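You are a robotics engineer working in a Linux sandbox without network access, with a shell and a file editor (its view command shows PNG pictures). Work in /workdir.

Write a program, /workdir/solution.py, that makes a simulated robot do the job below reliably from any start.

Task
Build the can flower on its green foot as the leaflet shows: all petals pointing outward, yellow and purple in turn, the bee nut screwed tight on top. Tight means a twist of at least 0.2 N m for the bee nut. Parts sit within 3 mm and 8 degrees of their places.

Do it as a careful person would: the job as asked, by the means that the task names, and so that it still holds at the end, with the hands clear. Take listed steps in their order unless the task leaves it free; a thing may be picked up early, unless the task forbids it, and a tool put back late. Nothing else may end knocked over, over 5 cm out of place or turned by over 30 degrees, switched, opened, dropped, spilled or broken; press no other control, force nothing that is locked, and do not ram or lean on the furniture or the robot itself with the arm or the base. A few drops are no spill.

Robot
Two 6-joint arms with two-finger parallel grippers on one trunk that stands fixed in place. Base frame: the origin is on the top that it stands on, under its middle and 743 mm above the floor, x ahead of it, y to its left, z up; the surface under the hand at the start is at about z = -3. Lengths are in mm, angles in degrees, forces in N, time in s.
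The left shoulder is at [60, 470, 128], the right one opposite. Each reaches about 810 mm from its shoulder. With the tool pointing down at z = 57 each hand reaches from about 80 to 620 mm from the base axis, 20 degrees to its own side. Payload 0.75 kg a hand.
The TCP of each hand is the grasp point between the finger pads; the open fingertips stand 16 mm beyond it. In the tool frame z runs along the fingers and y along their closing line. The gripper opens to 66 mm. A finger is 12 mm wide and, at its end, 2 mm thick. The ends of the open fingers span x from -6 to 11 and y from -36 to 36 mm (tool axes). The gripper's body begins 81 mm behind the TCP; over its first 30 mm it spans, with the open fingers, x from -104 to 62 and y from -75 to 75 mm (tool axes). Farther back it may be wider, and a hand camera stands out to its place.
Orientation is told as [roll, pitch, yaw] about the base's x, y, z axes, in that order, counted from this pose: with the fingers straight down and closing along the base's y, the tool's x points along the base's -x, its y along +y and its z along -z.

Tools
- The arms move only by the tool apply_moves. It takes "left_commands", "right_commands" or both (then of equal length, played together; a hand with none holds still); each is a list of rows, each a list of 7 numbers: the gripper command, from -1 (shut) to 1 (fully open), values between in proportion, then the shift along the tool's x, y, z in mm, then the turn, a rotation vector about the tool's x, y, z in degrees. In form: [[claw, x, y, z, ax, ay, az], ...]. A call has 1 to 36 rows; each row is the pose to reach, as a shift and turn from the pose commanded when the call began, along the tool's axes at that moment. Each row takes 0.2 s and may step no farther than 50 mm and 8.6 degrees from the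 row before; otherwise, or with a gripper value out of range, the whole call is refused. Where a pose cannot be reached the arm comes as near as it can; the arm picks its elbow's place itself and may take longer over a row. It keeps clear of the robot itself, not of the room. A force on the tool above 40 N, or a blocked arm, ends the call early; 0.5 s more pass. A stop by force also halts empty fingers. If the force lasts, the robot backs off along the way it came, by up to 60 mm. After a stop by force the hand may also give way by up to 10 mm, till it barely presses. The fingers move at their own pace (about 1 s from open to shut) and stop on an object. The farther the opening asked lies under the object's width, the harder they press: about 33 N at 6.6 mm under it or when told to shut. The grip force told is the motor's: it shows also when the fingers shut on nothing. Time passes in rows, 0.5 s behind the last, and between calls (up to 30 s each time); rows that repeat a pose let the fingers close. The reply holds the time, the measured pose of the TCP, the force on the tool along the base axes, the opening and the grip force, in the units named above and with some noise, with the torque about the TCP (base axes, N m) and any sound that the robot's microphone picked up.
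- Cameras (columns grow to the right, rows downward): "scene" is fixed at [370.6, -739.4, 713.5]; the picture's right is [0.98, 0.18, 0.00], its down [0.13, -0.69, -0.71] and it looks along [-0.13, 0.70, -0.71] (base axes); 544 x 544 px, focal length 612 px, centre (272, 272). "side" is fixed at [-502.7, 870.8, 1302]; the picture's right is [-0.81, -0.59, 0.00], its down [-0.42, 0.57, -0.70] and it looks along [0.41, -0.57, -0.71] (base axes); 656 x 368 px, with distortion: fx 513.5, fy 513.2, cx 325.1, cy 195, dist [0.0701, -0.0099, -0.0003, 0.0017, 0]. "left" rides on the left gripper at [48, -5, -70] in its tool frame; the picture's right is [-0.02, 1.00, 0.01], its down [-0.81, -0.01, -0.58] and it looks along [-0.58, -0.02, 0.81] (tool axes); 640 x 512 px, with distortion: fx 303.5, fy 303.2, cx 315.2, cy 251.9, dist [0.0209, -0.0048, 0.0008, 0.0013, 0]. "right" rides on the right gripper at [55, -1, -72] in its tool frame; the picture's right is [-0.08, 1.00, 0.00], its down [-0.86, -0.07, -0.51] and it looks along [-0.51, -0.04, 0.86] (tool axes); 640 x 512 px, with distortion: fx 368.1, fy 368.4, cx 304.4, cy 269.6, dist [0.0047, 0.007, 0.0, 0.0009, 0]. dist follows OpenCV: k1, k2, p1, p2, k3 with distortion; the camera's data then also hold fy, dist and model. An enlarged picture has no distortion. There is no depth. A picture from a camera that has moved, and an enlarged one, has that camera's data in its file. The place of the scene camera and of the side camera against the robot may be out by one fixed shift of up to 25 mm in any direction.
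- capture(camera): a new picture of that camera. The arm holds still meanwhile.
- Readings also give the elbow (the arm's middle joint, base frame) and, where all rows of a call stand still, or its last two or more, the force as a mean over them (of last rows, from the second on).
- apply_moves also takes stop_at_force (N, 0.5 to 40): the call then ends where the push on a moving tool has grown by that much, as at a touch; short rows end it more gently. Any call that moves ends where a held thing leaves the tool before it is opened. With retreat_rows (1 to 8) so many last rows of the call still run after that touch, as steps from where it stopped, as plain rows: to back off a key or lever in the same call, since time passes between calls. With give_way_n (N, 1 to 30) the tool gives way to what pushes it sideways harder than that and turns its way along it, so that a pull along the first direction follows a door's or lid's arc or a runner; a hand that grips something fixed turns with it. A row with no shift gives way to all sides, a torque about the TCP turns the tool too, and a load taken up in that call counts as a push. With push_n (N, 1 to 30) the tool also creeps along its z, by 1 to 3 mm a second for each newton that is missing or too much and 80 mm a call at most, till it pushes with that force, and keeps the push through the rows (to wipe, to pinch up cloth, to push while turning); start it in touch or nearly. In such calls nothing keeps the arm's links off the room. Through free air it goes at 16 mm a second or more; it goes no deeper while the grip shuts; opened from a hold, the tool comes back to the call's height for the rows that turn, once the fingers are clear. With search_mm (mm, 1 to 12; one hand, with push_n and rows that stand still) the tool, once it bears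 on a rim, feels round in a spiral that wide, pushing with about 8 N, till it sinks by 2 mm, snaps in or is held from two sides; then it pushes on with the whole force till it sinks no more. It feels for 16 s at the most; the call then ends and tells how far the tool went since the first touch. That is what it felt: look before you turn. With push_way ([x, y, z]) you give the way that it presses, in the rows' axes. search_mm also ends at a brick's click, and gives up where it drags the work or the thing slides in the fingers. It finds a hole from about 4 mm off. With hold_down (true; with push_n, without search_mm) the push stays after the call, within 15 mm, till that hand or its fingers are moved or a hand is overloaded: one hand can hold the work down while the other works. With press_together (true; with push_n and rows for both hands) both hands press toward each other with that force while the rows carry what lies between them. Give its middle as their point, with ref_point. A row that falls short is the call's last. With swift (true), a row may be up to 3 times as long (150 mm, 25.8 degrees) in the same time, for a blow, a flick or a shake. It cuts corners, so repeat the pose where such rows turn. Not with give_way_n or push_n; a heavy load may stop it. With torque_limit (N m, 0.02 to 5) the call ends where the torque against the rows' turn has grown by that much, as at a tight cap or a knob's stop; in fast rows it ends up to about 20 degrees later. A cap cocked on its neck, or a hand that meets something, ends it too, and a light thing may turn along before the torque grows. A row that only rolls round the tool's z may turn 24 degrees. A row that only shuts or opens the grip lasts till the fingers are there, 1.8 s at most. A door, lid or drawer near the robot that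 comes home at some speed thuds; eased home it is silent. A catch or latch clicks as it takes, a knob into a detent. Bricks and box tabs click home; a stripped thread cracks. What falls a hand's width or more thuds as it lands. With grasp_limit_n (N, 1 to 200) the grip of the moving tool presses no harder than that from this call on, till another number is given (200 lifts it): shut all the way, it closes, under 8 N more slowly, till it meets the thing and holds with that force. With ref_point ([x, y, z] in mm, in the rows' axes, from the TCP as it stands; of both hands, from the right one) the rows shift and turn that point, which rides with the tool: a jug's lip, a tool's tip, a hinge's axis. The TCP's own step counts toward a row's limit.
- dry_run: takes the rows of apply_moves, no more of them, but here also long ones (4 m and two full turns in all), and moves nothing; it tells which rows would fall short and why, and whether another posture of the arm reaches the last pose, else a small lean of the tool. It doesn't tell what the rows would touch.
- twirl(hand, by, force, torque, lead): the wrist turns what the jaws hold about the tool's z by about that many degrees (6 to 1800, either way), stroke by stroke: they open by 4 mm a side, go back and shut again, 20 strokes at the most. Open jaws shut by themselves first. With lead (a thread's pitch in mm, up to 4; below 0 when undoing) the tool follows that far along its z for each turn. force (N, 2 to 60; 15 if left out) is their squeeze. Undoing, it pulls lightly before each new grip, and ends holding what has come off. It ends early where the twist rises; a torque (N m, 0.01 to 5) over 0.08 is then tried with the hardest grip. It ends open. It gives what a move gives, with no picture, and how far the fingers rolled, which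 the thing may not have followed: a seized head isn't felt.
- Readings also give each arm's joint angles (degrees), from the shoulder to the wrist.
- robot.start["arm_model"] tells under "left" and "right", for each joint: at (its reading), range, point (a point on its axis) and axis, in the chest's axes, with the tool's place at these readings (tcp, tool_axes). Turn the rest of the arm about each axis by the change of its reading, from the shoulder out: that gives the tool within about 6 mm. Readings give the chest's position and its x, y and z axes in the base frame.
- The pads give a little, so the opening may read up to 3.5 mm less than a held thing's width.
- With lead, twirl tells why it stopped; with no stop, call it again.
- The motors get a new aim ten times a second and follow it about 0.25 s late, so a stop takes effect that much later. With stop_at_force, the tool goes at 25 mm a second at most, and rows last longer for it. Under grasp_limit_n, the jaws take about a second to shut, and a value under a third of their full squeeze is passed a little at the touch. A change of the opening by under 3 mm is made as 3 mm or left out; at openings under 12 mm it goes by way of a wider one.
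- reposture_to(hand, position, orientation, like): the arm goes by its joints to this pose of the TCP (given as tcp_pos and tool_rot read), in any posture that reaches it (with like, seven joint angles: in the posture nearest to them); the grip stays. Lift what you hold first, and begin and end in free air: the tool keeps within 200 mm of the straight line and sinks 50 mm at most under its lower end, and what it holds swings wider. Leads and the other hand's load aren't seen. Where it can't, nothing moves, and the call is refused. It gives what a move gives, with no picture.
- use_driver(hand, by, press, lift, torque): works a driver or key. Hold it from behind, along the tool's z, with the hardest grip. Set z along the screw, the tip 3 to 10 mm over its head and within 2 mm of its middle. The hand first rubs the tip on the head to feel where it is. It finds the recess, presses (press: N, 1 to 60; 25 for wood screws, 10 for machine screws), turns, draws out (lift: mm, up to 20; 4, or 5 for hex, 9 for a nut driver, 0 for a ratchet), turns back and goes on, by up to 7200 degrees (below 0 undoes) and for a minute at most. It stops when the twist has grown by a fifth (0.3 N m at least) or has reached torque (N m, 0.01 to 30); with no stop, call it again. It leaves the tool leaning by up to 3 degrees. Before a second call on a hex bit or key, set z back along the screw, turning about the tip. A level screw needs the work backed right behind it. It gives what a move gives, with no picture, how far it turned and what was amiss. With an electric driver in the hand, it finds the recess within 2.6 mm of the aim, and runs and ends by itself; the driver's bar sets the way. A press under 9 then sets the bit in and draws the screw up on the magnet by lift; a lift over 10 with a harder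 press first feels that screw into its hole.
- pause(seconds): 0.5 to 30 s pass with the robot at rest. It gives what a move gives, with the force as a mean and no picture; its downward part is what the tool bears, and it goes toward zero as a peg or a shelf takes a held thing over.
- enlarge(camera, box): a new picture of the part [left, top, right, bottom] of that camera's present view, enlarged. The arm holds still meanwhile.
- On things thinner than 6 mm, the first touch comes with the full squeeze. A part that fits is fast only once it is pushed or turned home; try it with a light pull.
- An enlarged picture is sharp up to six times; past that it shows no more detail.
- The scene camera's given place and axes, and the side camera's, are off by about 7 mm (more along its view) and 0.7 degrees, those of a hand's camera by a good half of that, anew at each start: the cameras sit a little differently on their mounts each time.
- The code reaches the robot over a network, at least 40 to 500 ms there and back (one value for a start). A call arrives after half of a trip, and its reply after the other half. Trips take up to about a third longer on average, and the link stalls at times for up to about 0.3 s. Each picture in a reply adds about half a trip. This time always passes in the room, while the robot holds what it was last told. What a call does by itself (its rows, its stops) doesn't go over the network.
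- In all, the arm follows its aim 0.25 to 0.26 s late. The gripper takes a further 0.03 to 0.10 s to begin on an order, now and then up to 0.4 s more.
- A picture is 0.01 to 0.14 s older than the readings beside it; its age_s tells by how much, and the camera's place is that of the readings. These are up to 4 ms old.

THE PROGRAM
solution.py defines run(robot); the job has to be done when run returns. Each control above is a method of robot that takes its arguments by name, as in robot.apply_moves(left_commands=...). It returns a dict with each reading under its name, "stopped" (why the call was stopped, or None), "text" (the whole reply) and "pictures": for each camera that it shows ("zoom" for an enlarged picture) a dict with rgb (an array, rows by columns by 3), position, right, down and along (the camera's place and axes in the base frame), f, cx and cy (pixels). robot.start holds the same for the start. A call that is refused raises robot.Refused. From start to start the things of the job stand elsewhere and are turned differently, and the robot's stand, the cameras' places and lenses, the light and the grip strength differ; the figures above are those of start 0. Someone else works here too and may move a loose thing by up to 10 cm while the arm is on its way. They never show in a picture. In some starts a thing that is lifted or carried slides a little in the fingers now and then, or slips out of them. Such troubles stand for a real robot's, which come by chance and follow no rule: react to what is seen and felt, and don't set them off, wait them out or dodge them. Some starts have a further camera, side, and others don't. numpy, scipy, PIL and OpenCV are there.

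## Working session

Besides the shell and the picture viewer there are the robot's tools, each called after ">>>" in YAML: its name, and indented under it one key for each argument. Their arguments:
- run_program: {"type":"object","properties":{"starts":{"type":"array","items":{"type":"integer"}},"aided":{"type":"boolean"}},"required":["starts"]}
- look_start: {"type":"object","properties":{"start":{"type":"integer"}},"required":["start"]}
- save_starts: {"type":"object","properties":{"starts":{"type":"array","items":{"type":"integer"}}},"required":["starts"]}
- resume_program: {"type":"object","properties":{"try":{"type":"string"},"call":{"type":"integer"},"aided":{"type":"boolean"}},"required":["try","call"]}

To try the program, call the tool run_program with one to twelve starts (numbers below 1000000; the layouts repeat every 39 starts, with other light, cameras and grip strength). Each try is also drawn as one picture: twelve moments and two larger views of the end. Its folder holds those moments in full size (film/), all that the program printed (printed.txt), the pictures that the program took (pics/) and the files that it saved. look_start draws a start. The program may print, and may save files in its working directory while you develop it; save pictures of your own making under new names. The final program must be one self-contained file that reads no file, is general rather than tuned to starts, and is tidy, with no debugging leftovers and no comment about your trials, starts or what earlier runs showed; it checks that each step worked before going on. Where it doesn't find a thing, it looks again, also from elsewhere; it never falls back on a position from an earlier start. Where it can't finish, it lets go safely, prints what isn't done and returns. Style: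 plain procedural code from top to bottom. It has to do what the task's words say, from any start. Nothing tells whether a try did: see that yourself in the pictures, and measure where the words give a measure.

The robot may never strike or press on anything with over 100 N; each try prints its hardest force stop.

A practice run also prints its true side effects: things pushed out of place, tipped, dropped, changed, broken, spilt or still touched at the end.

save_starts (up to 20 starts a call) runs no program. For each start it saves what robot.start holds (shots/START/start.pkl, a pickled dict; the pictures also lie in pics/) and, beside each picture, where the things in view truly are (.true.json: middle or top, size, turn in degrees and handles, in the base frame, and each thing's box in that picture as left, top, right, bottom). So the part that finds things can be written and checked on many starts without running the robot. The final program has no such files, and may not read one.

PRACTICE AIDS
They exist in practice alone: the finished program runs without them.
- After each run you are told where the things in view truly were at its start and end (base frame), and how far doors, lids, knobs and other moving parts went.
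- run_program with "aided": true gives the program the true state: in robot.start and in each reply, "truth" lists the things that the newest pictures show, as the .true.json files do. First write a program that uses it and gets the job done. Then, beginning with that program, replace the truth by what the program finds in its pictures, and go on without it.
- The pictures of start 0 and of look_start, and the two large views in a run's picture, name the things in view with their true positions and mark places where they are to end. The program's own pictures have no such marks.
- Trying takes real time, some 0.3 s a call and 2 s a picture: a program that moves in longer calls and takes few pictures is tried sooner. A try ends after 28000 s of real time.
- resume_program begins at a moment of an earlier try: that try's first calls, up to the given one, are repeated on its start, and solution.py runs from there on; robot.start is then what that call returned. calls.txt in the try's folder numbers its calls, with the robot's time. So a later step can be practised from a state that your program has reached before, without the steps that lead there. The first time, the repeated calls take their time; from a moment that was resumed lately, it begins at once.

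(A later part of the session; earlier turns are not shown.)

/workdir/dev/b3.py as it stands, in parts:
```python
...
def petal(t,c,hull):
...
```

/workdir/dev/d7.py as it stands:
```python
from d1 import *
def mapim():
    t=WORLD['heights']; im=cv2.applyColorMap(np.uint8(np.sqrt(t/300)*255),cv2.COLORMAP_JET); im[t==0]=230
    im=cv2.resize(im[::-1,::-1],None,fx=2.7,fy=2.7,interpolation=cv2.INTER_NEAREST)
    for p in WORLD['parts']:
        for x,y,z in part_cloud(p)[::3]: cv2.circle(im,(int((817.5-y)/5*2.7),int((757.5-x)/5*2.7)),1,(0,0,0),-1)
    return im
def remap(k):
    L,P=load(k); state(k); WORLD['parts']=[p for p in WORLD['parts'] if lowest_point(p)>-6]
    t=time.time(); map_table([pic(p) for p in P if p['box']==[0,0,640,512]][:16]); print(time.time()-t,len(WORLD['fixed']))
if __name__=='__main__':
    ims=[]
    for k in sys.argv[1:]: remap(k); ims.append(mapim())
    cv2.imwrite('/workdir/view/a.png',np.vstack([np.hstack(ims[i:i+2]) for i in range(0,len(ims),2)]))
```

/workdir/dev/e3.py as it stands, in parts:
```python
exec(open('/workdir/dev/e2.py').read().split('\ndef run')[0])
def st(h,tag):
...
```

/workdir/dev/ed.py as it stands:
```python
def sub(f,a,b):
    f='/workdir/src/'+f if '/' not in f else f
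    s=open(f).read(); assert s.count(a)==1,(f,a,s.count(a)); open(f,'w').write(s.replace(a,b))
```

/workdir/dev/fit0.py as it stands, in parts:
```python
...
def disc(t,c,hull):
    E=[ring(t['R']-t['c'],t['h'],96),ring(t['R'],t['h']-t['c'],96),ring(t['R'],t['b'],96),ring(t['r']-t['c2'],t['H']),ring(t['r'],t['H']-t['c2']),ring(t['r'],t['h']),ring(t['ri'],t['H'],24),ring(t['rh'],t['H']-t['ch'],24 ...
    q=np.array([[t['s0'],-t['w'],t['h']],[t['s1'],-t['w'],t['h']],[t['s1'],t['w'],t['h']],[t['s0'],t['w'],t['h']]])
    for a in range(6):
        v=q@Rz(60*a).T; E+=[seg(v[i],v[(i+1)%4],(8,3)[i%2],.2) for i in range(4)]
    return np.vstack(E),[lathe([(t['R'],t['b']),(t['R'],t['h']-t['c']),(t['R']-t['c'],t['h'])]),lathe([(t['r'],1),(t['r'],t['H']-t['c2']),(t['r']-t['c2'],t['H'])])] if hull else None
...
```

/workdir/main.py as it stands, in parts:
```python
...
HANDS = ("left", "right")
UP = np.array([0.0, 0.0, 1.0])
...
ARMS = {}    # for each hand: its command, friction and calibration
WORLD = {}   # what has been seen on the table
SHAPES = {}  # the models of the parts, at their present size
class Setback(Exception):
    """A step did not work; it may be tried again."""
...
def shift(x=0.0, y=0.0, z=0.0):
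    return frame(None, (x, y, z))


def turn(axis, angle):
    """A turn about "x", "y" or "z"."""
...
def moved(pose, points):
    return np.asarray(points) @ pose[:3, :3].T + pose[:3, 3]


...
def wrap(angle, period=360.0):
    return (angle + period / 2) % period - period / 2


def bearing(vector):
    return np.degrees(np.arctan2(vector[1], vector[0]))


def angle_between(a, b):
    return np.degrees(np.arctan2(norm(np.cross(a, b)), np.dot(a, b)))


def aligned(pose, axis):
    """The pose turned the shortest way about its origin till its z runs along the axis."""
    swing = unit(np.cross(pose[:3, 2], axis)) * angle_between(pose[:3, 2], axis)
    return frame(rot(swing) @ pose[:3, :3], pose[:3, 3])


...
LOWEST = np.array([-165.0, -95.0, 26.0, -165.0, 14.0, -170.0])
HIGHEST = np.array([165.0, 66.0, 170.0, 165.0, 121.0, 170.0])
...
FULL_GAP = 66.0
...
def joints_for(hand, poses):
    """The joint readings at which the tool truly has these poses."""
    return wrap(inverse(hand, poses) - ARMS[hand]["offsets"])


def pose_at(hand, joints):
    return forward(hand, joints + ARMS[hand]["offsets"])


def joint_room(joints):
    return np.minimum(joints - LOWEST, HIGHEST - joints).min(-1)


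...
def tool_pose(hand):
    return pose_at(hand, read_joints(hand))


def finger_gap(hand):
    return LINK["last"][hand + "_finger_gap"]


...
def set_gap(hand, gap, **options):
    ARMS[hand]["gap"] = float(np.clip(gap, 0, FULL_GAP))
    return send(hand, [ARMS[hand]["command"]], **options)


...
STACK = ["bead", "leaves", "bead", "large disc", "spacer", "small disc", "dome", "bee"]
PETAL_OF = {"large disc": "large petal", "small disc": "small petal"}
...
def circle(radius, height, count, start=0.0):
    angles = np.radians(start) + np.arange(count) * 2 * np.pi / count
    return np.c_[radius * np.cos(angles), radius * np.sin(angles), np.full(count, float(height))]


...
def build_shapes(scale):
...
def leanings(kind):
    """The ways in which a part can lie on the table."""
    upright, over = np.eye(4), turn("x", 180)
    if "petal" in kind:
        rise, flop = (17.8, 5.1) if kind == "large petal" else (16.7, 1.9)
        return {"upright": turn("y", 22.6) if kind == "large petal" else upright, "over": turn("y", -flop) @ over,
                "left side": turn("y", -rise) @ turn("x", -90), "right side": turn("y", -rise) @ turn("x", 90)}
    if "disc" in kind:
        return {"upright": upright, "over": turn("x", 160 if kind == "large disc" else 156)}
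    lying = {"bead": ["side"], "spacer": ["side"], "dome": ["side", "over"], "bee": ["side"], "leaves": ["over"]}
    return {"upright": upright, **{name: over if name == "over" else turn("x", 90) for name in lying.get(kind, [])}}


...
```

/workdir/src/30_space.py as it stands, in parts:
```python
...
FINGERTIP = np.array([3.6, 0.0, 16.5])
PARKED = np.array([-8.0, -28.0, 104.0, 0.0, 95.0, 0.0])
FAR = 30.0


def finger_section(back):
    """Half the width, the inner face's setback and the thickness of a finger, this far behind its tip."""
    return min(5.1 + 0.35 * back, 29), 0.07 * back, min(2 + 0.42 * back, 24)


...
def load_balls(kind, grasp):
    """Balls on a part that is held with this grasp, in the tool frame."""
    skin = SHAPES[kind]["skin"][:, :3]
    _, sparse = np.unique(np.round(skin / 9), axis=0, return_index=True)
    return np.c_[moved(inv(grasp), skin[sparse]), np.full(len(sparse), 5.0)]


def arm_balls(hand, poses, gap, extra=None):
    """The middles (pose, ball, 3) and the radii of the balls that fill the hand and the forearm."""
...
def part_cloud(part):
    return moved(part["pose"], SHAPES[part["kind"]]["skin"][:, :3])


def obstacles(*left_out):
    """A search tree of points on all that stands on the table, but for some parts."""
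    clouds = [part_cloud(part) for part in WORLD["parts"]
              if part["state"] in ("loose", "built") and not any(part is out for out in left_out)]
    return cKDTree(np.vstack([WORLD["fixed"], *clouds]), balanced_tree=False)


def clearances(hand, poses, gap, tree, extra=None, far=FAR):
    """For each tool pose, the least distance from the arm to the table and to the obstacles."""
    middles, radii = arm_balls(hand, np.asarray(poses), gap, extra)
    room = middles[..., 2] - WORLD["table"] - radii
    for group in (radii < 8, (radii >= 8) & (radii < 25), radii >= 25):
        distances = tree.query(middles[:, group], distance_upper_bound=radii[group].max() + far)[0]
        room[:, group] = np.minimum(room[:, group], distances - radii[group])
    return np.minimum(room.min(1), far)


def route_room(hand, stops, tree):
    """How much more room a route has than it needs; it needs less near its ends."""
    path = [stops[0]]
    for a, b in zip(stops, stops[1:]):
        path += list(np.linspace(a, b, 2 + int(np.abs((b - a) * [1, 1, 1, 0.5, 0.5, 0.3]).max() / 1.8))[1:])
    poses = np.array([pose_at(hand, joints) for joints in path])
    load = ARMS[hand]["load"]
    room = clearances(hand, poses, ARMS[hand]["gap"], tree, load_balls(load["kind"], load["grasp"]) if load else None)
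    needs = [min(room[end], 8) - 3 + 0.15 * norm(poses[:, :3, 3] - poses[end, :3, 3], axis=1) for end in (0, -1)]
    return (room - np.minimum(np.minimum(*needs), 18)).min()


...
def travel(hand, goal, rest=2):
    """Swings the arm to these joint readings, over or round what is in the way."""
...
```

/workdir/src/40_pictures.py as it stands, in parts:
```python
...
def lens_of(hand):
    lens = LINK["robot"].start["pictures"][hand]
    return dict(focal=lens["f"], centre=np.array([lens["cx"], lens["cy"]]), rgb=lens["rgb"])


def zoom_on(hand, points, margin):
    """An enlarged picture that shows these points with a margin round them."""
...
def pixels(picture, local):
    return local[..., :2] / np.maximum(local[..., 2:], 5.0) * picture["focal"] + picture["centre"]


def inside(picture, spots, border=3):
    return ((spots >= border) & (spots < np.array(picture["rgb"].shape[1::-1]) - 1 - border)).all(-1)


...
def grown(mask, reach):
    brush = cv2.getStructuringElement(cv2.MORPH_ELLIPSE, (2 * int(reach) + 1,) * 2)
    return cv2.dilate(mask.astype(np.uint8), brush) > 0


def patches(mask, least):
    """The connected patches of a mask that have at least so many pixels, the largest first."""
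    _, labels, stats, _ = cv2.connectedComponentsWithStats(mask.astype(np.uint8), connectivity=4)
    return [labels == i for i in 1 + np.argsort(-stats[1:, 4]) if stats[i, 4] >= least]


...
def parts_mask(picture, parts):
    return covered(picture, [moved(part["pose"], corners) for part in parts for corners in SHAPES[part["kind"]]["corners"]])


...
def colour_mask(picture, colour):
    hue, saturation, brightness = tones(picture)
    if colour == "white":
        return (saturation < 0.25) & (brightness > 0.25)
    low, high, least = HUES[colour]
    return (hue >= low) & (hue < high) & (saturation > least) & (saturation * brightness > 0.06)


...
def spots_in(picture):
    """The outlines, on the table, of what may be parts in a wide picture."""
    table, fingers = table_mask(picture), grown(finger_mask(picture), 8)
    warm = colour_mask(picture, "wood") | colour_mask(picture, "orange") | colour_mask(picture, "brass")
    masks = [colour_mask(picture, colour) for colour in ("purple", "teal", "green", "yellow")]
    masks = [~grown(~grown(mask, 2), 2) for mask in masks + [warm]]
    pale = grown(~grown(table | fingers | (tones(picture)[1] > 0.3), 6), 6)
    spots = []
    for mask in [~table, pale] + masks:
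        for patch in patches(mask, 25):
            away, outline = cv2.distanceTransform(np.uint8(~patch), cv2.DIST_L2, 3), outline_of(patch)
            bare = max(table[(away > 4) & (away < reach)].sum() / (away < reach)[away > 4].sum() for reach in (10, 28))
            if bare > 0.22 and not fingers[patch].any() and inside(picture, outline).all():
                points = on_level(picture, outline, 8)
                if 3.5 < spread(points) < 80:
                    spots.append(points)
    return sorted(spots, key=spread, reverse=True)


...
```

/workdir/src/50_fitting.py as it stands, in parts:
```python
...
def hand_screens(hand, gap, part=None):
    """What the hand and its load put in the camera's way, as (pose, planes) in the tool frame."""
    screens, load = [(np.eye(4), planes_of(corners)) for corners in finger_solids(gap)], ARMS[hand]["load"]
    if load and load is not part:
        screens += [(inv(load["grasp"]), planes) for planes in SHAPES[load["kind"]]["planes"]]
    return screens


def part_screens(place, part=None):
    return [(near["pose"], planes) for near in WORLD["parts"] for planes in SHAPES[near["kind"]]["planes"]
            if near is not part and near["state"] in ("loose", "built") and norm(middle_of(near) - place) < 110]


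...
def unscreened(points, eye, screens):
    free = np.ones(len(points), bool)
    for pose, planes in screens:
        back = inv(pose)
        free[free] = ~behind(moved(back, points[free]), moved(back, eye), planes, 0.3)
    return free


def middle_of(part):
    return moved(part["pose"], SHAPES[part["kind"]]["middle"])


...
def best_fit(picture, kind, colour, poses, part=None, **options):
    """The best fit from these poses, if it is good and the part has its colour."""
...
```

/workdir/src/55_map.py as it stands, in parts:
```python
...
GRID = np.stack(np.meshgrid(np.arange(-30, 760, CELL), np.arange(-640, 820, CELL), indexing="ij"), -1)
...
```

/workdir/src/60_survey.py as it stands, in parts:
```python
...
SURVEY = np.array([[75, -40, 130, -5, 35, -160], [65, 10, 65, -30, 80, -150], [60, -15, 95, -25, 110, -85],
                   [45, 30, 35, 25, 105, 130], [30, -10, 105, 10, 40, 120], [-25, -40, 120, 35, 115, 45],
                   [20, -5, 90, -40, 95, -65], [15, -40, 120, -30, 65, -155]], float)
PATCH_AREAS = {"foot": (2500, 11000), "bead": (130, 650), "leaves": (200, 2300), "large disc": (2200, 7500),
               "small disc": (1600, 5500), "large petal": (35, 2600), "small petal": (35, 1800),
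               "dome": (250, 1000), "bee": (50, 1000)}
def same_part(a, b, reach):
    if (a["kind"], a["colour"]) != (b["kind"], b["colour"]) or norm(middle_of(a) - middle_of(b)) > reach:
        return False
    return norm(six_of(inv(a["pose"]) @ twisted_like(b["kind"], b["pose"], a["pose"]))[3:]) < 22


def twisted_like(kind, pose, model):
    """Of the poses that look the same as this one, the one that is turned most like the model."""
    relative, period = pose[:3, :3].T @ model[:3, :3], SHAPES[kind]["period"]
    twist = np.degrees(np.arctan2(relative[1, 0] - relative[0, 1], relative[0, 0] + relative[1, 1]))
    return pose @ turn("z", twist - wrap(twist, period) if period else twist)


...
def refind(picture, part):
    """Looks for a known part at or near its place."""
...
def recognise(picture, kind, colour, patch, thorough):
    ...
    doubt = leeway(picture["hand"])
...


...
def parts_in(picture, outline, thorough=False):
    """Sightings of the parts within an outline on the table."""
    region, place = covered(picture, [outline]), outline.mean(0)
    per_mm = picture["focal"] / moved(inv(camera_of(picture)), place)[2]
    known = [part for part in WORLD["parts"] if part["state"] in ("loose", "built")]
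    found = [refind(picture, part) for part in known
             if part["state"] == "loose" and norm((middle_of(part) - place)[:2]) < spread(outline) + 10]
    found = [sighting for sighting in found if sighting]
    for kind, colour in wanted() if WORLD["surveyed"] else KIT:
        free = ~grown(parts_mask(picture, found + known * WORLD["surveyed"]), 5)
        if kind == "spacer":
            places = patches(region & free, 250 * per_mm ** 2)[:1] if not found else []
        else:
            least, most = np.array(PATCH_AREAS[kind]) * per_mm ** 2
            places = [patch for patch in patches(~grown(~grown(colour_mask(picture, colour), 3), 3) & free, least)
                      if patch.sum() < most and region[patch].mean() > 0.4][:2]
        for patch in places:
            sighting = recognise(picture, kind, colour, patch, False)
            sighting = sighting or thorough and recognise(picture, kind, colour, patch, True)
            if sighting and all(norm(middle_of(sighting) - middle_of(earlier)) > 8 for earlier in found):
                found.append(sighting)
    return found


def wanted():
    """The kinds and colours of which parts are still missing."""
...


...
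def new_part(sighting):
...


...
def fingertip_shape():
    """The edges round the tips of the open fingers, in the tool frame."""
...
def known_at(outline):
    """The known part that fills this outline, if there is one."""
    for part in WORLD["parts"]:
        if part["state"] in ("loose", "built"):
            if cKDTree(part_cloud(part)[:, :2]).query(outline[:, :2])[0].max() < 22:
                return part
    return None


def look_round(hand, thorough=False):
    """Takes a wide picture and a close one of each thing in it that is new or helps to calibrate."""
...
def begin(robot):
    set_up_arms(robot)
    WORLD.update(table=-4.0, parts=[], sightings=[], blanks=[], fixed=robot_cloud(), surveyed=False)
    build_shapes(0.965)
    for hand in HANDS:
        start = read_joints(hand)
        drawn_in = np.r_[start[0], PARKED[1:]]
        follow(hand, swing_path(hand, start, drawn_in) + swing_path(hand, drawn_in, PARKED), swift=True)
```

View /workdir/view/a.png

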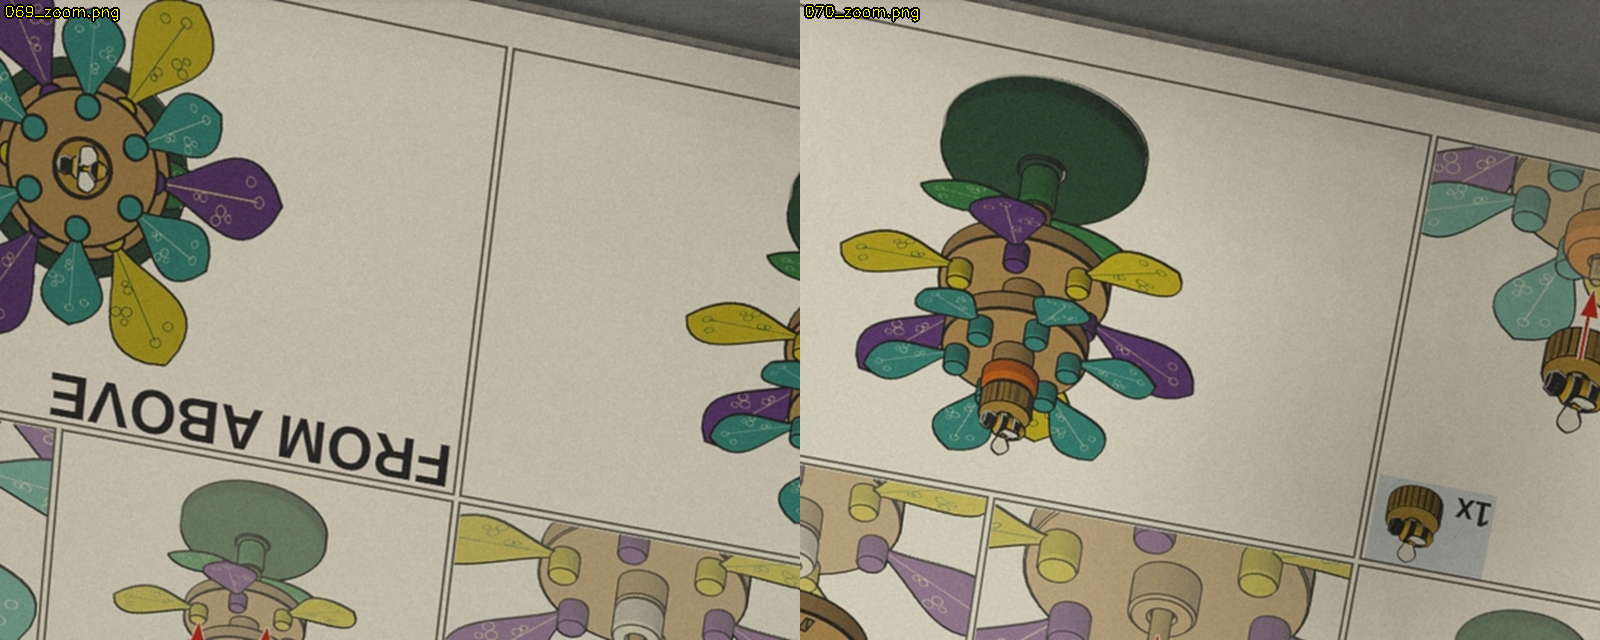

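```bash
cd /workdir
python3 - <<'E'
import sys; sys.path.insert(0,'dev'); from ed import sub
sub('30_space.py','''def clearances(hand, poses, gap, tree, extra=None, far=FAR):
    """For each tool pose, the least distance from the arm to the table and to the obstacles."""
    middles, radii = arm_balls(hand, np.asarray(poses), gap, extra)
    room = middles[..., 2] - WORLD["table"] - radii
    for group in (radii < 8, (radii >= 8) & (radii < 25), radii >= 25):
        distances = tree.query(middles[:, group], distance_upper_bound=radii[group].max() + far)[0]
        room[:, group] = np.minimum(room[:, group], distances - radii[group])
    return np.minimum(room.min(1), far)
''','''def ball_room(middles, radii, tree, far):
    """How far each ball is from the table and the obstacles, counted no farther than far."""
    room = np.minimum(middles[..., 2] - WORLD["table"] - radii, far)
    for group in (radii < 8, (radii >= 8) & (radii < 25), radii >= 25):
        distances = tree.query(middles[:, group], distance_upper_bound=radii[group].max() + far)[0]
        room[:, group] = np.minimum(room[:, group], distances - radii[group])
    return room


def clearances(hand, poses, tree):
    """For each tool pose, the least distance from the arm and its load to the table and the obstacles."""
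    load = ARMS[hand]["load"]
    extra, gap = (load_balls(load["kind"], load["grasp"]), finger_gap(hand)) if load else (None, ARMS[hand]["gap"])
    return ball_room(*arm_balls(hand, np.asarray(poses), gap, extra), tree, 24.0).min(1)


def ease(hand, poses, gap, tree):
    """For each tool pose, the room that the arm has, as a share of what it needs for close work."""
    middles, radii = arm_balls(hand, np.asarray(poses), gap)
    return (ball_room(middles, radii, tree, 12.0) / np.minimum(1.2 + 0.35 * radii, 6)).min(1)
''')
sub('30_space.py','FAR = 30.0\n','')
sub('30_space.py','''    load = ARMS[hand]["load"]
    room = clearances(hand, poses, ARMS[hand]["gap"], tree, load_balls(load["kind"], load["grasp"]) if load else None)
''','''    room = clearances(hand, poses, tree)
''')
sub('30_space.py','''def obstacles(*left_out):
    """A search tree of points on all that stands on the table, but for some parts."""
    clouds = [part_cloud(part) for part in WORLD["parts"]
              if part["state"] in ("loose", "built") and not any(part is out for out in left_out)]
    return cKDTree(np.vstack([WORLD["fixed"], *clouds]), balanced_tree=False)
''','''def parts_that_are(*states, kind=None):
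    return [part for part in WORLD["parts"] if part["state"] in states and kind in (None, part["kind"])]


def obstacles(left_out=None, added=()):
    """A search tree of points on all that stands on the table, with a part left out or more points added."""
    clouds = [part_cloud(part) for part in parts_that_are("loose", "built") if part is not left_out]
    return cKDTree(np.vstack([WORLD["fixed"], *clouds, *added]), balanced_tree=False)
''')
sub('50_fitting.py','''    return [(near["pose"], planes) for near in WORLD["parts"] for planes in SHAPES[near["kind"]]["planes"]
            if near is not part and near["state"] in ("loose", "built") and norm(middle_of(near) - place) < 110]''',
'''    return [(near["pose"], planes) for near in parts_that_are("loose", "built")
            if near is not part and norm((middle_of(near) - place)[:2]) < 100
            for planes in SHAPES[near["kind"]]["planes"]]''')
sub('60_survey.py','''    known = [part for part in WORLD["parts"] if part["state"] in ("loose", "built")]
''','''    known = parts_that_are("loose", "built")
''')
sub('60_survey.py','''    for part in WORLD["parts"]:
        if part["state"] in ("loose", "built"):
            if cKDTree(part_cloud(part)[:, :2]).query(outline[:, :2])[0].max() < 22:
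                return part
''','''    for part in parts_that_are("loose", "built"):
        if cKDTree(part_cloud(part)[:, :2]).query(outline[:, :2])[0].max() < (6 if WORLD["surveyed"] else 22):
            return part
''')
sub('40_pictures.py','''    pale = grown(''','''    if WORLD["surveyed"]:
        known = grown(parts_mask(picture, parts_that_are("loose", "built")), 4)
        table, masks = table | grown(known, 4), [mask & ~known for mask in masks]
    pale = grown(''')
sub('60_survey.py','''    build_shapes(0.965)
''','''    build_shapes(0.965)
    SHAPES["fingertips"] = fingertip_shape()
''')
E
cat > src/65_looking.py <<'E'
# ---------------------------------------------------------------- looking at known parts, and for missing ones

LOOKING_GAP = 44.0


def best_views(hand, poses, costs, points, part=None):
    """Joint readings for those of the tool poses that are free, the cheapest that shows the points well first."""
    poses, mount, lens = np.array(poses), ARMS[hand]["mount"], lens_of(hand)
    joints = joints_for(hand, poses)
    free = np.flatnonzero(joint_room(joints) > 2)
    if len(free):
        free = free[clearances(hand, poses[free], obstacles()) > 9]
    own, others = hand_screens(hand, finger_gap(hand)), part_screens(points.mean(0), part)
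    ranked = []
    for i in sorted(free, key=lambda i: costs[i]):
        if len(ranked) > 5 and costs[i] > sorted(ranked)[5][0]:
            break
        camera = poses[i] @ mount
        shown = points[inside(lens, pixels(lens, moved(inv(camera), points)), 14)]
        shown = shown[unscreened(moved(inv(poses[i]), shown), mount[:3, 3], own, 2.0)]
        ranked.append((costs[i] + 1 - unscreened(shown, camera[:3, 3], others).sum() / len(points), i))
    return [joints[i] for _, i in sorted(ranked)]


def close_views(hand, near, part, points=None):
    """Views of a part from close by, with the tool turned nearly as it is in a given pose."""
    if points is None:
        skin = SHAPES[part["kind"]]["skin"]
        points = moved(part["pose"], skin[::1 + len(skin) // 50, :3])
    steps = np.array(list(itertools.product((-75, -50, -25, 0, 25), (-70, -35, 0, 35, 70), (25, 45, 75, 110), (0, 18))))
    poses = [near @ turn("y", -tilt) @ shift(x, y, -back) for x, y, back, tilt in steps]
    views = best_views(hand, poses, norm(steps * [1.2, 1.2, 1, 3], axis=1) / 250, points, part)
    if not views:
        raise Setback(f"the {part['kind']} cannot be seen from there")
    return views[:1] + views[3:4]


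def overviews(hand, place):
    """Two views of the table round a place, from different sides."""
    place = np.r_[place[:2], WORLD["table"]]
    points = place + np.vstack([circle(radius, 0, 12) for radius in (25, 70, 115)])
    away = bearing(place - ARMS[hand]["shoulder"])
    steps = np.array(list(itertools.product((12, 30, 48), range(0, 360, 45), (240, 310))))
    views = []
    for side in (-50, 50):
        poses = [shift(*place) @ turn("z", away + side) @ turn("y", 180 - tilt) @ turn("z", roll) @ shift(z=-distance)
                 @ turn("x", -10) @ inv(ARMS[hand]["mount"]) for tilt, roll, distance in steps]
        views += best_views(hand, poses, steps[:, 0] / 150, points)[:1]
    return views


def take_in(sighting):
    """Books a sighting: of a known part, or of one that is missing."""
    for part in parts_that_are("loose"):
        if same_part(part, sighting, 12):
            part["pose"] = levelled(part["kind"], sighting["pose"])
            return
    if (sighting["kind"], sighting["colour"]) in wanted():
        lost = [part for part in parts_that_are("lost", kind=sighting["kind"]) if part["colour"] == sighting["colour"]]
        if not lost:
            WORLD["parts"].append(new_part(sighting))
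        (lost or WORLD["parts"])[-1].update(state="loose", pose=levelled(sighting["kind"], sighting["pose"]))


def levelled(kind, pose):
    """A round part that is seen nearly upright stands upright."""
    return aligned(pose, UP) if "petal" not in kind and pose[2, 2] > 0.995 else pose


def search(kind):
    """Looks for the missing parts of a kind: where they were last seen, then all over the table."""
    looks = []
    for part in parts_that_are("lost", kind=kind):
        place = middle_of(part)
        hands = sorted(HANDS, key=lambda hand: norm(tool_pose(hand)[:3, 3] - place))
        looks += [(hand, joints) for hand in hands for joints in overviews(hand, place)]
    for change in ([0, -4, 0, 0, 0, 0], [12, -4, 0, 0, 0, 40], [-12, -4, 0, 0, 0, -40]):
        looks += [(hand, np.clip(joints + change, LOWEST, HIGHEST)) for hand, joints in itertools.product(HANDS, SURVEY)]
    for number, (hand, joints) in enumerate(looks):
        if all(sort[0] != kind for sort in wanted()):
            break
        if clearances(hand, [pose_at(hand, joints)], obstacles())[0] > 9:
            travel(hand, joints)
            if ARMS[hand]["gap"] < FULL_GAP:
                set_gap(hand, FULL_GAP)
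            for sighting in look_round(hand, thorough=number > 0)[1]:
                take_in(sighting)
    return all(sort[0] != kind for sort in wanted())


def look_at(hand, part, margin=9.0):
    """Measures a part anew from where the hand is. A loose one may have shifted a little or fallen over."""
    kind, colour = part["kind"], part["colour"]
    picture = zoom_on(hand, moved(part["pose"], SHAPES[kind]["hull"]), margin)
    sighting = best_fit(picture, kind, colour, [part["pose"]], part, reach=3.0, slack=(3.0, 3.0))
    if not sighting or sighting["score"] < 0.72:
        rivals = [sighting, refind(picture, part)]
        if part["state"] == "loose":
            free = ~parts_mask(picture, [near for near in parts_that_are("loose", "built") if near is not part])
            paint = patches(colour_mask(picture, colour) & free & grown(parts_mask(picture, [part]), 40), 200)
            rivals += [recognise(picture, kind, colour, patch, False, part) for patch in paint[:1]]
        sighting = max(filter(None, rivals), key=lambda rival: rival["score"], default=None)
    if not sighting or sighting["shown"] < 0.2:
        return False
    part["pose"] = twisted_like(kind, sighting["pose"], part["pose"])
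    if part["state"] == "loose" or kind not in PETAL_OF:
        part["pose"] = levelled(kind, part["pose"])
    return True


def go_and_look(hand, near, part, points=None):
    for joints in close_views(hand, near, part, points):
        travel(hand, joints)
        if look_at(hand, part):
            return True
    return False


def look_in_hand(hand):
    """Measures how the part lies between the fingers."""
    part, tool = ARMS[hand]["load"], tool_pose(hand)
    kind, pose = part["kind"], tool @ inv(part["grasp"])
    picture = zoom_on(hand, moved(pose, SHAPES[kind]["hull"]), 6.0)
    sighting = best_fit(picture, kind, part["colour"], [pose], part, reach=2.5, slack=(2.0, 4.0))
    if not sighting or sighting["score"] < 0.75:
        tip = tool @ shift(*FINGERTIP)
        poses = [tip @ turn(axis, angle) @ inv(tip) @ pose
                 for axis, angles in (("y", (0, -7, 7, -14, 14, -22, 22, -32, 32)), ("x", (-8, 8)), ("z", (-8, 8)))
                 for angle in angles]
        rivals = [sighting, best_fit(picture, kind, part["colour"], poses, part, reach=5.0, slack=(4.0, 8.0))]
        sighting = max(filter(None, rivals), key=lambda rival: rival["score"], default=None)
    if sighting:
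        part["grasp"] = inv(twisted_like(kind, sighting["pose"], pose)) @ pose_at(hand, picture["joints"])
    return bool(sighting)


E
cat > src/70_planning.py <<'E'
# ---------------------------------------------------------------- choosing grasps, and places to take a new grasp

GRIPS = {"bead": (18, 14), "leaves": (15.9, 4.5), "large disc": (20, 14.5), "spacer": (20, 5.5), "dome": (28, 3.6),
         "small disc": (20, 14.5), "bee": (26, 4.5), "large petal": (11.8, 3.5), "small petal": (11.8, 3.5)}
LEANS = (0, -8, 8, -16, 16, -25, 25, -35, 35, -45, 45, -54, 54)
PLAY = 8.0
REGRASP_COST = 7.0


def grip_width(kind):
    return GRIPS[kind][0] * WORLD["scale"]


def grasp_of(kind, azimuth, lean, height):
    """The tool's pose in a part's frame, with the fingertips on both sides of its axis at this height."""
    tip = FINGERTIP * [kind != "bee", 1, 1]
    return shift(z=height) @ turn("z", azimuth) @ turn("y", 180 + lean) @ shift(*-tip)


def knob_height(kind, azimuth, lean):
    """How low the fingertips can take a petal's knob and still be clear of its blade and of the disc."""
    rim = [[x * half, side * (gap / 2 + setback), -back] for back in (0, 3, 7, 12, 20) for side in (-1, 1)
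           for half, setback, thickness in [finger_section(back)] for x in np.linspace(-1, 1, 7)
           for gap in (grip_width(kind), grip_width(kind) + PLAY + 2 * thickness)]
    x, y, z = moved(turn("z", azimuth) @ turn("y", 180 + lean), rim).T
    over_blade = (x > 0) & (np.abs(y) < 1.5 + 0.5 * x)
    return np.where(over_blade, np.maximum(1.6 + 0.25 * x, 3), 3.5 - abs(lean) / 45)[:].__sub__(z).max()


def grasps_for(kind):
    """The grasps of a kind of part, and how awkward each is."""
    grasps, scale = [], WORLD["scale"]
    for azimuth, lean in itertools.product(range(0, 360, 15), LEANS):
        cost, slant = (lean / 32) ** 2, 5.1 * abs(np.sin(np.radians(lean)))
        if "petal" in kind:
            height = knob_height(kind, azimuth, lean)
            if height < 7.9 * scale:
                grasps.append((grasp_of(kind, azimuth, lean, height), cost + 0.3 * (height - 3.5) ** 2))
            if azimuth % 180 == 90:
                grasps.append((grasp_of(kind, azimuth, 180 + lean, -1.8 - slant), 2.0))
        elif kind != "leaves" or abs(wrap(azimuth, 180)) <= 30:
            height = GRIPS[kind][1] * scale + 0.6 * slant
            grasps.append((grasp_of(kind, azimuth, lean, height), cost))
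            if kind in ("dome", "leaves") and abs(lean) > 30:
                grasps.append((grasp_of(kind, azimuth, 180 + lean, 5.0), 2.0))
    return np.array([grasp for grasp, _ in grasps]), np.array([cost for _, cost in grasps])


def tool_ways(place, grasps):
    """The tool poses that are passed on the way to and from a place, for each grasp."""
    tools = place["pose"] @ grasps
    ways = [shift(z=rise) @ tools for rise in place["rises"]]
    return ways + [ways[0] @ shift(z=-25)]


def reach_costs(place, grasps):
    """For each hand and grasp, how hard it is to reach a place; endless where it cannot be done."""
    costs = np.full((len(HANDS), len(grasps)), np.inf)
    steep = np.flatnonzero((place["pose"] @ grasps)[:, 2, 2] < -0.5)
    for row, hand in zip(costs, HANDS if len(steep) else ()):
        joints = np.array([joints_for(hand, tools) for tools in tool_ways(place, grasps[steep])])
        room = np.where(np.ptp(joints, axis=0).max(1) < 70, joint_room(joints).min(0), 0)
        row[steep] = np.where(room > 3, place["cost"] + np.maximum(16 - room, 0) / 8, np.inf)
    return costs


def add_crowding(costs, place, grasps, gap, tree):
    """Raises the costs of the grasps at a place by how close to things they bring the arm."""
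    for row, hand in zip(costs, HANDS):
        room = np.where(np.isfinite(row), 2.0, 0.0)
        for tools in tool_ways(place, grasps):
            if (room > 0.6).any():
                room[room > 0.6] = np.minimum(room[room > 0.6], ease(hand, tools[room > 0.6], gap, tree))
        row += np.where(room > 0.6, 4 * np.maximum(1.6 - room, 0) ** 2, np.inf)


def free_spots(part, tree):
    """Some roomy spots on the table, apart from each other and not far from the part and the foot."""
    cells = GRID[::4, ::4].reshape(-1, 2)
    cells = cells[(cells[:, 0] > 90) & (cells[:, 0] < 480) & (np.abs(cells[:, 1]) < 600)]
    room = cKDTree(tree.data[:, :2], balanced_tree=False).query(cells)[0] - SHAPES[part["kind"]]["radius"]
    detour = norm(cells - part["pose"][:2, 3], axis=1) + norm(cells - foot()["pose"][:2, 3], axis=1)
    spots = []
    for i in np.argsort(detour / 25 - np.minimum(room, 35)):
        if room[i] > 8 and len(spots) < 7 and all(norm(cells[i] - spot) > 100 for spot in spots):
            spots.append(cells[i])
    return spots


def table_places(part, tree):
    """The poses in which a part may be put down for a new grasp."""
    kind, shape = part["kind"], SHAPES[part["kind"]]
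    shaky = {("small petal", "upright"): 3.0, ("large petal", "upright"): 0.0, ("dome", "side"): 5.0}
    places = []
    for spot, (name, rest) in itertools.product(free_spots(part, tree), shape["rests"].items()):
        if name in ("upright", "left side", "right side") or (kind, name) in shaky:
            for yaw in range(0, 360, 30):
                pose = turn("z", yaw) @ rest
                pose = shift(*spot - moved(pose, shape["middle"])[:2], WORLD["table"]) @ pose
                places.append(dict(pose=pose, rises=(1.0, 20.0), cost=shaky.get((kind, name), 0.0)))
    return places


def cheapest_chain(start, goals, stops, own, direct):
    """The cheapest way from the start to a goal, by way of two stops at most.

    Gives its cost, the first grasp, and the places after the start, the goals being numbered before the stops.
    """
    values, choices = [goals.min(0)], [goals.argmin(0)]
    onward = []
    for _ in range(2 if len(stops) else 0):
        leaving = stops + own + values[-1]
        arriving = stops + leaving.min(1, keepdims=True) + REGRASP_COST
        onward.append(leaving.argmin(1))
        values.append(arriving.min(0))
        choices.append(arriving.argmin(0))
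    totals = start + np.array(values)
    totals[0] += 0 if direct else np.inf
    level, first = np.unravel_index(totals.argmin(), totals.shape)
    chain, grasp = [], first
    for step in range(level, 0, -1):
        chain.append(len(goals) + choices[step][grasp])
        grasp = onward[step - 1][choices[step][grasp]]
    return totals.min(), first, chain + [choices[0][grasp]]


def start_costs(part, grasps, own):
    """For each hand and grasp, how hard it is to have the part so now. The last grasp is the present one."""
    if part["state"] == "held":
        costs = np.full((len(HANDS), len(grasps)), np.inf)
        costs[[ARMS[hand]["load"] is part for hand in HANDS], -1] = 0
        return costs
    place = dict(pose=part["pose"], rises=(0.0, 16.0), cost=0.0)
    costs = reach_costs(place, grasps) + own
    add_crowding(costs, place, grasps, grip_width(part["kind"]) + PLAY, obstacles(part))
    return costs + failure_costs(part, place, grasps)


def failure_costs(part, place, grasps):
    """Makes tool poses dearer that are like those with which something went wrong."""
    costs, tools = np.zeros((len(HANDS), len(grasps))), place["pose"] @ grasps
    for hand, failed in part["failed"]:
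        alike = np.einsum("kij,ij->k", tools[:, :3, :3], failed[:3, :3]) > 2.75
        costs[HANDS.index(hand)] += 2.5 * alike * (norm(tools[:, :3, 3] - failed[:3, 3], axis=1) < 16)
    return costs


def plan(part, goals, added=(), direct=True, regrasp=True):
    """The next move toward one of the goals: its cost, hand, grasp and place; None if there is no way."""
    grasps, own = grasps_for(part["kind"])
    grasps, own = np.concatenate([grasps, [part.get("grasp", grasps[0])]]), np.r_[own, np.inf]
    tree, gap = obstacles(part, added), grip_width(part["kind"]) + PLAY
    start = start_costs(part, grasps, own).ravel()
    places, costs, checked, total = [], [], set(), np.inf
    for more in (lambda: goals, lambda: table_places(part, tree))[:1 + regrasp]:
        if total > start.min() + REGRASP_COST + 1 or not places:
            places += more()
            costs += [reach_costs(place, grasps) + failure_costs(part, place, grasps) for place in places[len(costs):]]
        while True:
            table = np.reshape(costs, (len(costs), -1))
            total, first, chain = cheapest_chain(start, table[:len(goals)], table[len(goals):], np.tile(own, 2), direct)
            if total == np.inf or checked.issuperset(chain):
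                break
            for i in set(chain) - checked:
                add_crowding(costs[i], places[i], grasps, gap, tree)
                checked.add(i)
    if total == np.inf:
        return None
    return dict(cost=total, hand=HANDS[first // len(grasps)], grasp=grasps[first % len(grasps)],
                place=places[chain[0]], final=len(chain) == 1, steps=len(chain))


# ---------------------------------------------------------------- the flower, as it stands and as it is to be

SEAT_HEIGHT, PLATE_HEIGHT = 18.4, 10.0
SLOT_RADIUS = {"large disc": 34.0, "small disc": 28.0}
LONGEST_SLIDE = 36.0


def foot():
    return parts_that_are("loose", "built", "lost", kind="foot")[0]


def stacked():
    """The parts on the rod, from the lowest up."""
    return sorted((part for part in parts_that_are("built") if part["kind"] in STACK), key=lambda part: part["pose"][2, 3])


def anchor():
    """The part by which the flower is best located: its highest disc, or its foot."""
    return ([foot()] + [part for part in stacked() if part["kind"] in PETAL_OF])[-1]


def rod_top():
    return moved(foot()["pose"], UP * SHAPES["foot"]["height"])


def seat_height(level):
    return SEAT_HEIGHT * WORLD["scale"] + sum(SHAPES[kind]["height"] for kind in STACK[:level])


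def rod_goals(level):
    """The poses in which a part may sit on the rod: petals over the leaves, small petals between the large."""
    kind, seat = STACK[level], foot()["pose"][:3, 3] + UP * seat_height(level)
    guide, offset = {"large disc": ("leaves", 0), "small disc": ("large disc", 30)}.get(kind, ("none", 0))
    yaws = np.arange(0, 360, 15)
    for part in parts_that_are("built", kind=guide):
        yaws = bearing(part["pose"][:3, 0]) + offset + np.arange(0, 360, 60)
    top = rod_top()[2] - seat[2]
    rises = np.linspace(np.clip(top - 90, 0, LONGEST_SLIDE) + 10 * (kind == "leaves"), top + 8, 3)
    return [dict(pose=shift(*seat) @ turn("z", yaw), rises=rises, cost=0.0) for yaw in yaws]


def slot_pose(disc, number):
    return disc["pose"] @ turn("z", 60 * number) @ shift(*WORLD["scale"] * np.r_[SLOT_RADIUS[disc["kind"]], 0, PLATE_HEIGHT])


def slot_goals(disc, colour):
    """The empty slots of a disc that may take a petal of this colour: large petals take turns."""
    petals = parts_that_are("built", kind=PETAL_OF[disc["kind"]])
    numbers = set(range(6)) - {petal["slot"] for petal in petals}
    if petals and disc["kind"] == "large disc":
        numbers = {number for number in numbers if (number - petals[0]["slot"]) % 2 == (colour != petals[0]["colour"])}
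    return [dict(pose=slot_pose(disc, number), rises=(0.0, 18.0), cost=0.0, slot=number) for number in sorted(numbers)]


def flower_to_come(level):
    """Points on all that may stand out from the rod once it is filled up to this level."""
    clouds = []
    for below, kind in enumerate(STACK[:level]):
        pose = shift(*foot()["pose"][:3, 3] + UP * seat_height(below))
        clouds += [part_cloud(dict(kind=kind, pose=pose @ turn("z", yaw))) for yaw in range(0, 180 if kind == "leaves" else 1, 20)]
        if kind in PETAL_OF:
            clouds += [part_cloud(dict(kind=PETAL_OF[kind], pose=slot_pose(dict(kind=kind, pose=pose), number / 3)))
                       for number in range(18)]
    return clouds


E
sed -i 's/3.5 - abs(lean) \/ 45)\[:\].__sub__(z).max()/3.5 - abs(lean) \/ 45).__sub__(z).max()/' src/70_planning.py
python3 - <<'E'
import sys; sys.path.insert(0,'/workdir/dev'); from ed import sub
sub('70_planning.py','return np.where(over_blade, np.maximum(1.6 + 0.25 * x, 3), 3.5 - abs(lean) / 45).__sub__(z).max()','return (np.where(over_blade, np.maximum(1.6 + 0.25 * x, 3), 3.5 - abs(lean) / 45) - z).max()')
E
dev/build.sh; cat > dev/d9.py <<'E'
from d7 import *
def desc(m):
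    if not m: return 'NONE'
    g=m['grasp']; return '%5.1f %s az %4.0f lean %4.0f steps %d'%(m['cost'],m['hand'][0],bearing(g[:3,1])-90,np.degrees(np.arctan2(g[2,0],-g[2,2])),m['steps'])
def allplans():
    foot()['state']='built'; foot()['pose']=levelled('foot',foot()['pose'])
    for p in parts_that_are('loose'):
        kind=p['kind']; t=time.time()
        if 'petal' in kind:
            d=kind.replace('petal','disc'); lv=STACK.index(d); disc=dict(kind=d,pose=rod_goals(lv)[0]['pose']); goals=slot_goals(disc,'x'); added=flower_to_come(lv)+[part_cloud(disc)]
        else: lv=STACK.index(kind); goals=rod_goals(lv); added=flower_to_come(lv)
        m=plan(p,goals,added); print('%-12s'%kind,p['pose'][:2,3].round(),'tilt %3.0f'%angle_between(p['pose'][:3,2],UP),desc(m),'%.1fs'%(time.time()-t))
if __name__=='__main__':
  for k in sys.argv[1:]:
    remap(k); allplans()
  for az in range(0,181,15): print(az,np.round([knob_height('large petal',az,l) for l in sorted(LEANS)],1))
E
cd dev; export OMP_NUM_THREADS=1; python3 d9.py 015_start{0,38,15}
```

```text
1.1538488864898682 34481
small petal  [375. 307.] tilt   0   0.0 l az    0 lean   -0 steps 1 0.3s
small petal  [482. 116.] tilt   0   0.0 l az -210 lean   -0 steps 1 0.3s
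small petal  [310.  48.] tilt   0   0.0 l az    0 lean   -0 steps 1 0.3s
small petal  [225. -76.] tilt   0   0.0 r az    0 lean   -0 steps 1 0.3s
large petal  [326. -86.] tilt  23   0.0 r az    0 lean   -0 steps 1 0.2s
large petal  [ 142. -241.] tilt  22   0.0 r az    0 lean   -0 steps 1 0.2s
large petal  [ 456. -202.] tilt  22   0.0 r az -180 lean   -0 steps 1 0.6s
small petal  [434. 227.] tilt   0   0.0 l az    0 lean   -0 steps 1 0.3s
large petal  [ 231. -378.] tilt 175 NONE 1.0s
small disc   [420.  70.] tilt   0   0.0 l az    0 lean   -0 steps 1 0.4s
small petal  [426. -98.] tilt   0   0.0 r az    0 lean   -0 steps 1 0.3s
large disc   [ 347. -222.] tilt   0   0.0 r az    0 lean   -0 steps 1 0.5s
spacer       [ 247. -128.] tilt   0   0.0 r az    0 lean   -0 steps 1 0.5s
large petal  [269.   3.] tilt  23   0.0 l az -180 lean   -0 steps 1 0.5s
large petal  [ 121. -112.] tilt  23   0.0 r az    0 lean   -0 steps 1 0.6s
leaves       [413. -21.] tilt   0   0.1 r az    0 lean   -8 steps 1 0.1s
dome         [ 478. -360.] tilt   0   0.0 r az   60 lean   -0 steps 1 0.5s
bead         [183. 150.] tilt   0   0.0 l az    0 lean   -0 steps 1 0.3s
bee          [108. 181.] tilt   0   0.0 l az   30 lean   -0 steps 1 0.5s
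bead         [239.  23.] tilt   0   0.0 l az    0 lean   -0 steps 1 0.3s
1.1486763954162598 45055
large petal  [177.  42.] tilt  23   0.0 l az    0 lean   -0 steps 1 0.2s
large petal  [482. -81.] tilt  23   7.4 r az -165 lean    8 steps 2 0.6s
large petal  [314. -52.] tilt  22   0.9 l az  -30 lean    8 steps 1 0.5s
large disc   [332. 161.] tilt   0   0.0 l az    0 lean   -0 steps 1 0.3s
large petal  [449.  55.] tilt  22   0.3 l az -180 lean   -0 steps 1 0.5s
small petal  [459. 465.] tilt  90 NONE 0.1s
small disc   [428. 416.] tilt   0   0.0 l az    0 lean   -0 steps 1 0.5s
spacer       [415. 610.] tilt   0   0.0 l az    0 lean   -0 steps 1 0.5s
small petal  [477. 633.] tilt   0   0.0 l az    0 lean   -0 steps 1 0.2s
large petal  [447. 185.] tilt  22   0.0 l az    0 lean   -0 steps 1 0.2s
small petal  [315. 439.] tilt   0   0.0 l az    0 lean   -0 steps 1 0.2s
small petal  [448. 256.] tilt   0   0.0 l az   15 lean   -0 steps 1 0.2s
small petal  [240. 500.] tilt   0   0.0 l az    0 lean   -0 steps 1 0.2s
large petal  [542.   1.] tilt  23  10.7 r az -135 lean   35 steps 2 0.5s
bead         [124. 250.] tilt   0   0.0 l az    0 lean   -0 steps 1 0.3s
bead         [279. 441.] tilt   0   0.0 l az    0 lean   -0 steps 1 0.3s
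small petal  [199. 585.] tilt   0   0.0 l az    0 lean   -0 steps 1 0.2s
bee          [490. 387.] tilt   0   0.0 l az -240 lean   -0 steps 1 0.5s
dome         [433. 341.] tilt   0   0.0 l az    0 lean   -0 steps 1 0.5s
leaves       [217. 313.] tilt   0   0.0 l az    0 lean   -0 steps 1 0.1s
1.071681261062622 33664
spacer       [161. 214.] tilt   0   0.2 l az    0 lean  -16 steps 1 0.4s
dome         [268. -61.] tilt   0   0.0 r az   45 lean   -0 steps 1 0.5s
small disc   [206. 132.] tilt   0   0.3 r az   60 lean  -16 steps 1 0.4s
small petal  [312. 123.] tilt   0   0.1 l az -195 lean   -8 steps 1 0.2s
small petal  [392. 126.] tilt   1   0.1 l az -195 lean   -8 steps 1 0.3s
large petal  [ 200. -109.] tilt  23   0.0 r az    0 lean   -0 steps 1 0.2s
small petal  [161.  13.] tilt   1   0.0 r az -195 lean   -0 steps 1 0.4s
small petal  [90. 78.] tilt   0   0.0 r az -195 lean   -0 steps 1 0.4s
large petal  [  49. -147.] tilt  23   0.0 r az    0 lean   -0 steps 1 0.2s
large disc   [ 318. -162.] tilt   0   0.1 r az    0 lean   -8 steps 1 0.2s
small petal  [323. 349.] tilt   1   0.1 l az -165 lean   -8 steps 1 0.2s
small petal  [425. 354.] tilt   0   0.2 l az -150 lean   -8 steps 1 0.2s
large petal  [ 219. -331.] tilt  22   0.0 r az    0 lean   -0 steps 1 0.2s
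large petal  [ 347. -290.] tilt 174 NONE 1.0s
bead         [ 98. 281.] tilt   0   0.5 l az   15 lean  -16 steps 1 0.2s
large petal  [ 220. -208.] tilt  23   0.1 r az    0 lean   -8 steps 1 0.1s
large petal  [ 400. -268.] tilt  90 NONE 0.1s
leaves       [473. -27.] tilt   0   0.2 r az -210 lean   16 steps 1 0.1s
bee          [546. 321.] tilt   0   0.2 l az    0 lean  -16 steps 1 0.4s
bead         [ 407. -147.] tilt   0   0.1 r az    0 lean   -8 steps 1 0.3s
0 [6.4 6.1 5.6 5.1 4.6 4.  3.5 4.  4.6 5.1 5.6 6.1 6.4]
15 [6.4 6.1 5.6 5.1 4.6 4.  3.5 4.  4.6 5.2 5.6 6.1 6.6]
30 [6.4 6.1 5.6 5.1 4.6 4.  3.5 4.1 4.8 5.5 6.1 6.7 7.7]
45 [6.4 6.1 5.6 5.1 4.6 4.  4.6 5.3 5.9 6.6 7.3 7.9 8.3]
60 [6.4 6.1 5.6 5.1 4.6 4.1 4.7 5.5 6.1 6.8 7.6 8.2 8.6]
75 [8.3 7.8 6.2 5.6 5.1 4.7 4.7 5.4 6.1 6.9 7.6 8.2 8.7]
90 [8.6 8.1 7.4 6.7 5.9 5.2 4.5 5.2 5.9 6.7 7.4 8.1 8.6]
105 [8.7 8.2 7.6 6.9 6.1 5.4 4.7 4.7 5.1 5.6 6.2 7.8 8.3]
120 [8.6 8.2 7.6 6.8 6.1 5.5 4.7 4.1 4.6 5.1 5.6 6.1 6.4]
135 [8.3 7.9 7.3 6.6 5.9 5.3 4.6 4.  4.6 5.1 5.6 6.1 6.4]
150 [7.7 6.7 6.1 5.5 4.8 4.1 3.5 4.  4.6 5.1 5.6 6.1 6.4]
165 [6.6 6.1 5.6 5.2 4.6 4.  3.5 4.  4.6 5.1 5.6 6.1 6.4]
180 [6.4 6.1 5.6 5.1 4.6 4.  3.5 4.  4.6 5.1 5.6 6.1 6.4]
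```

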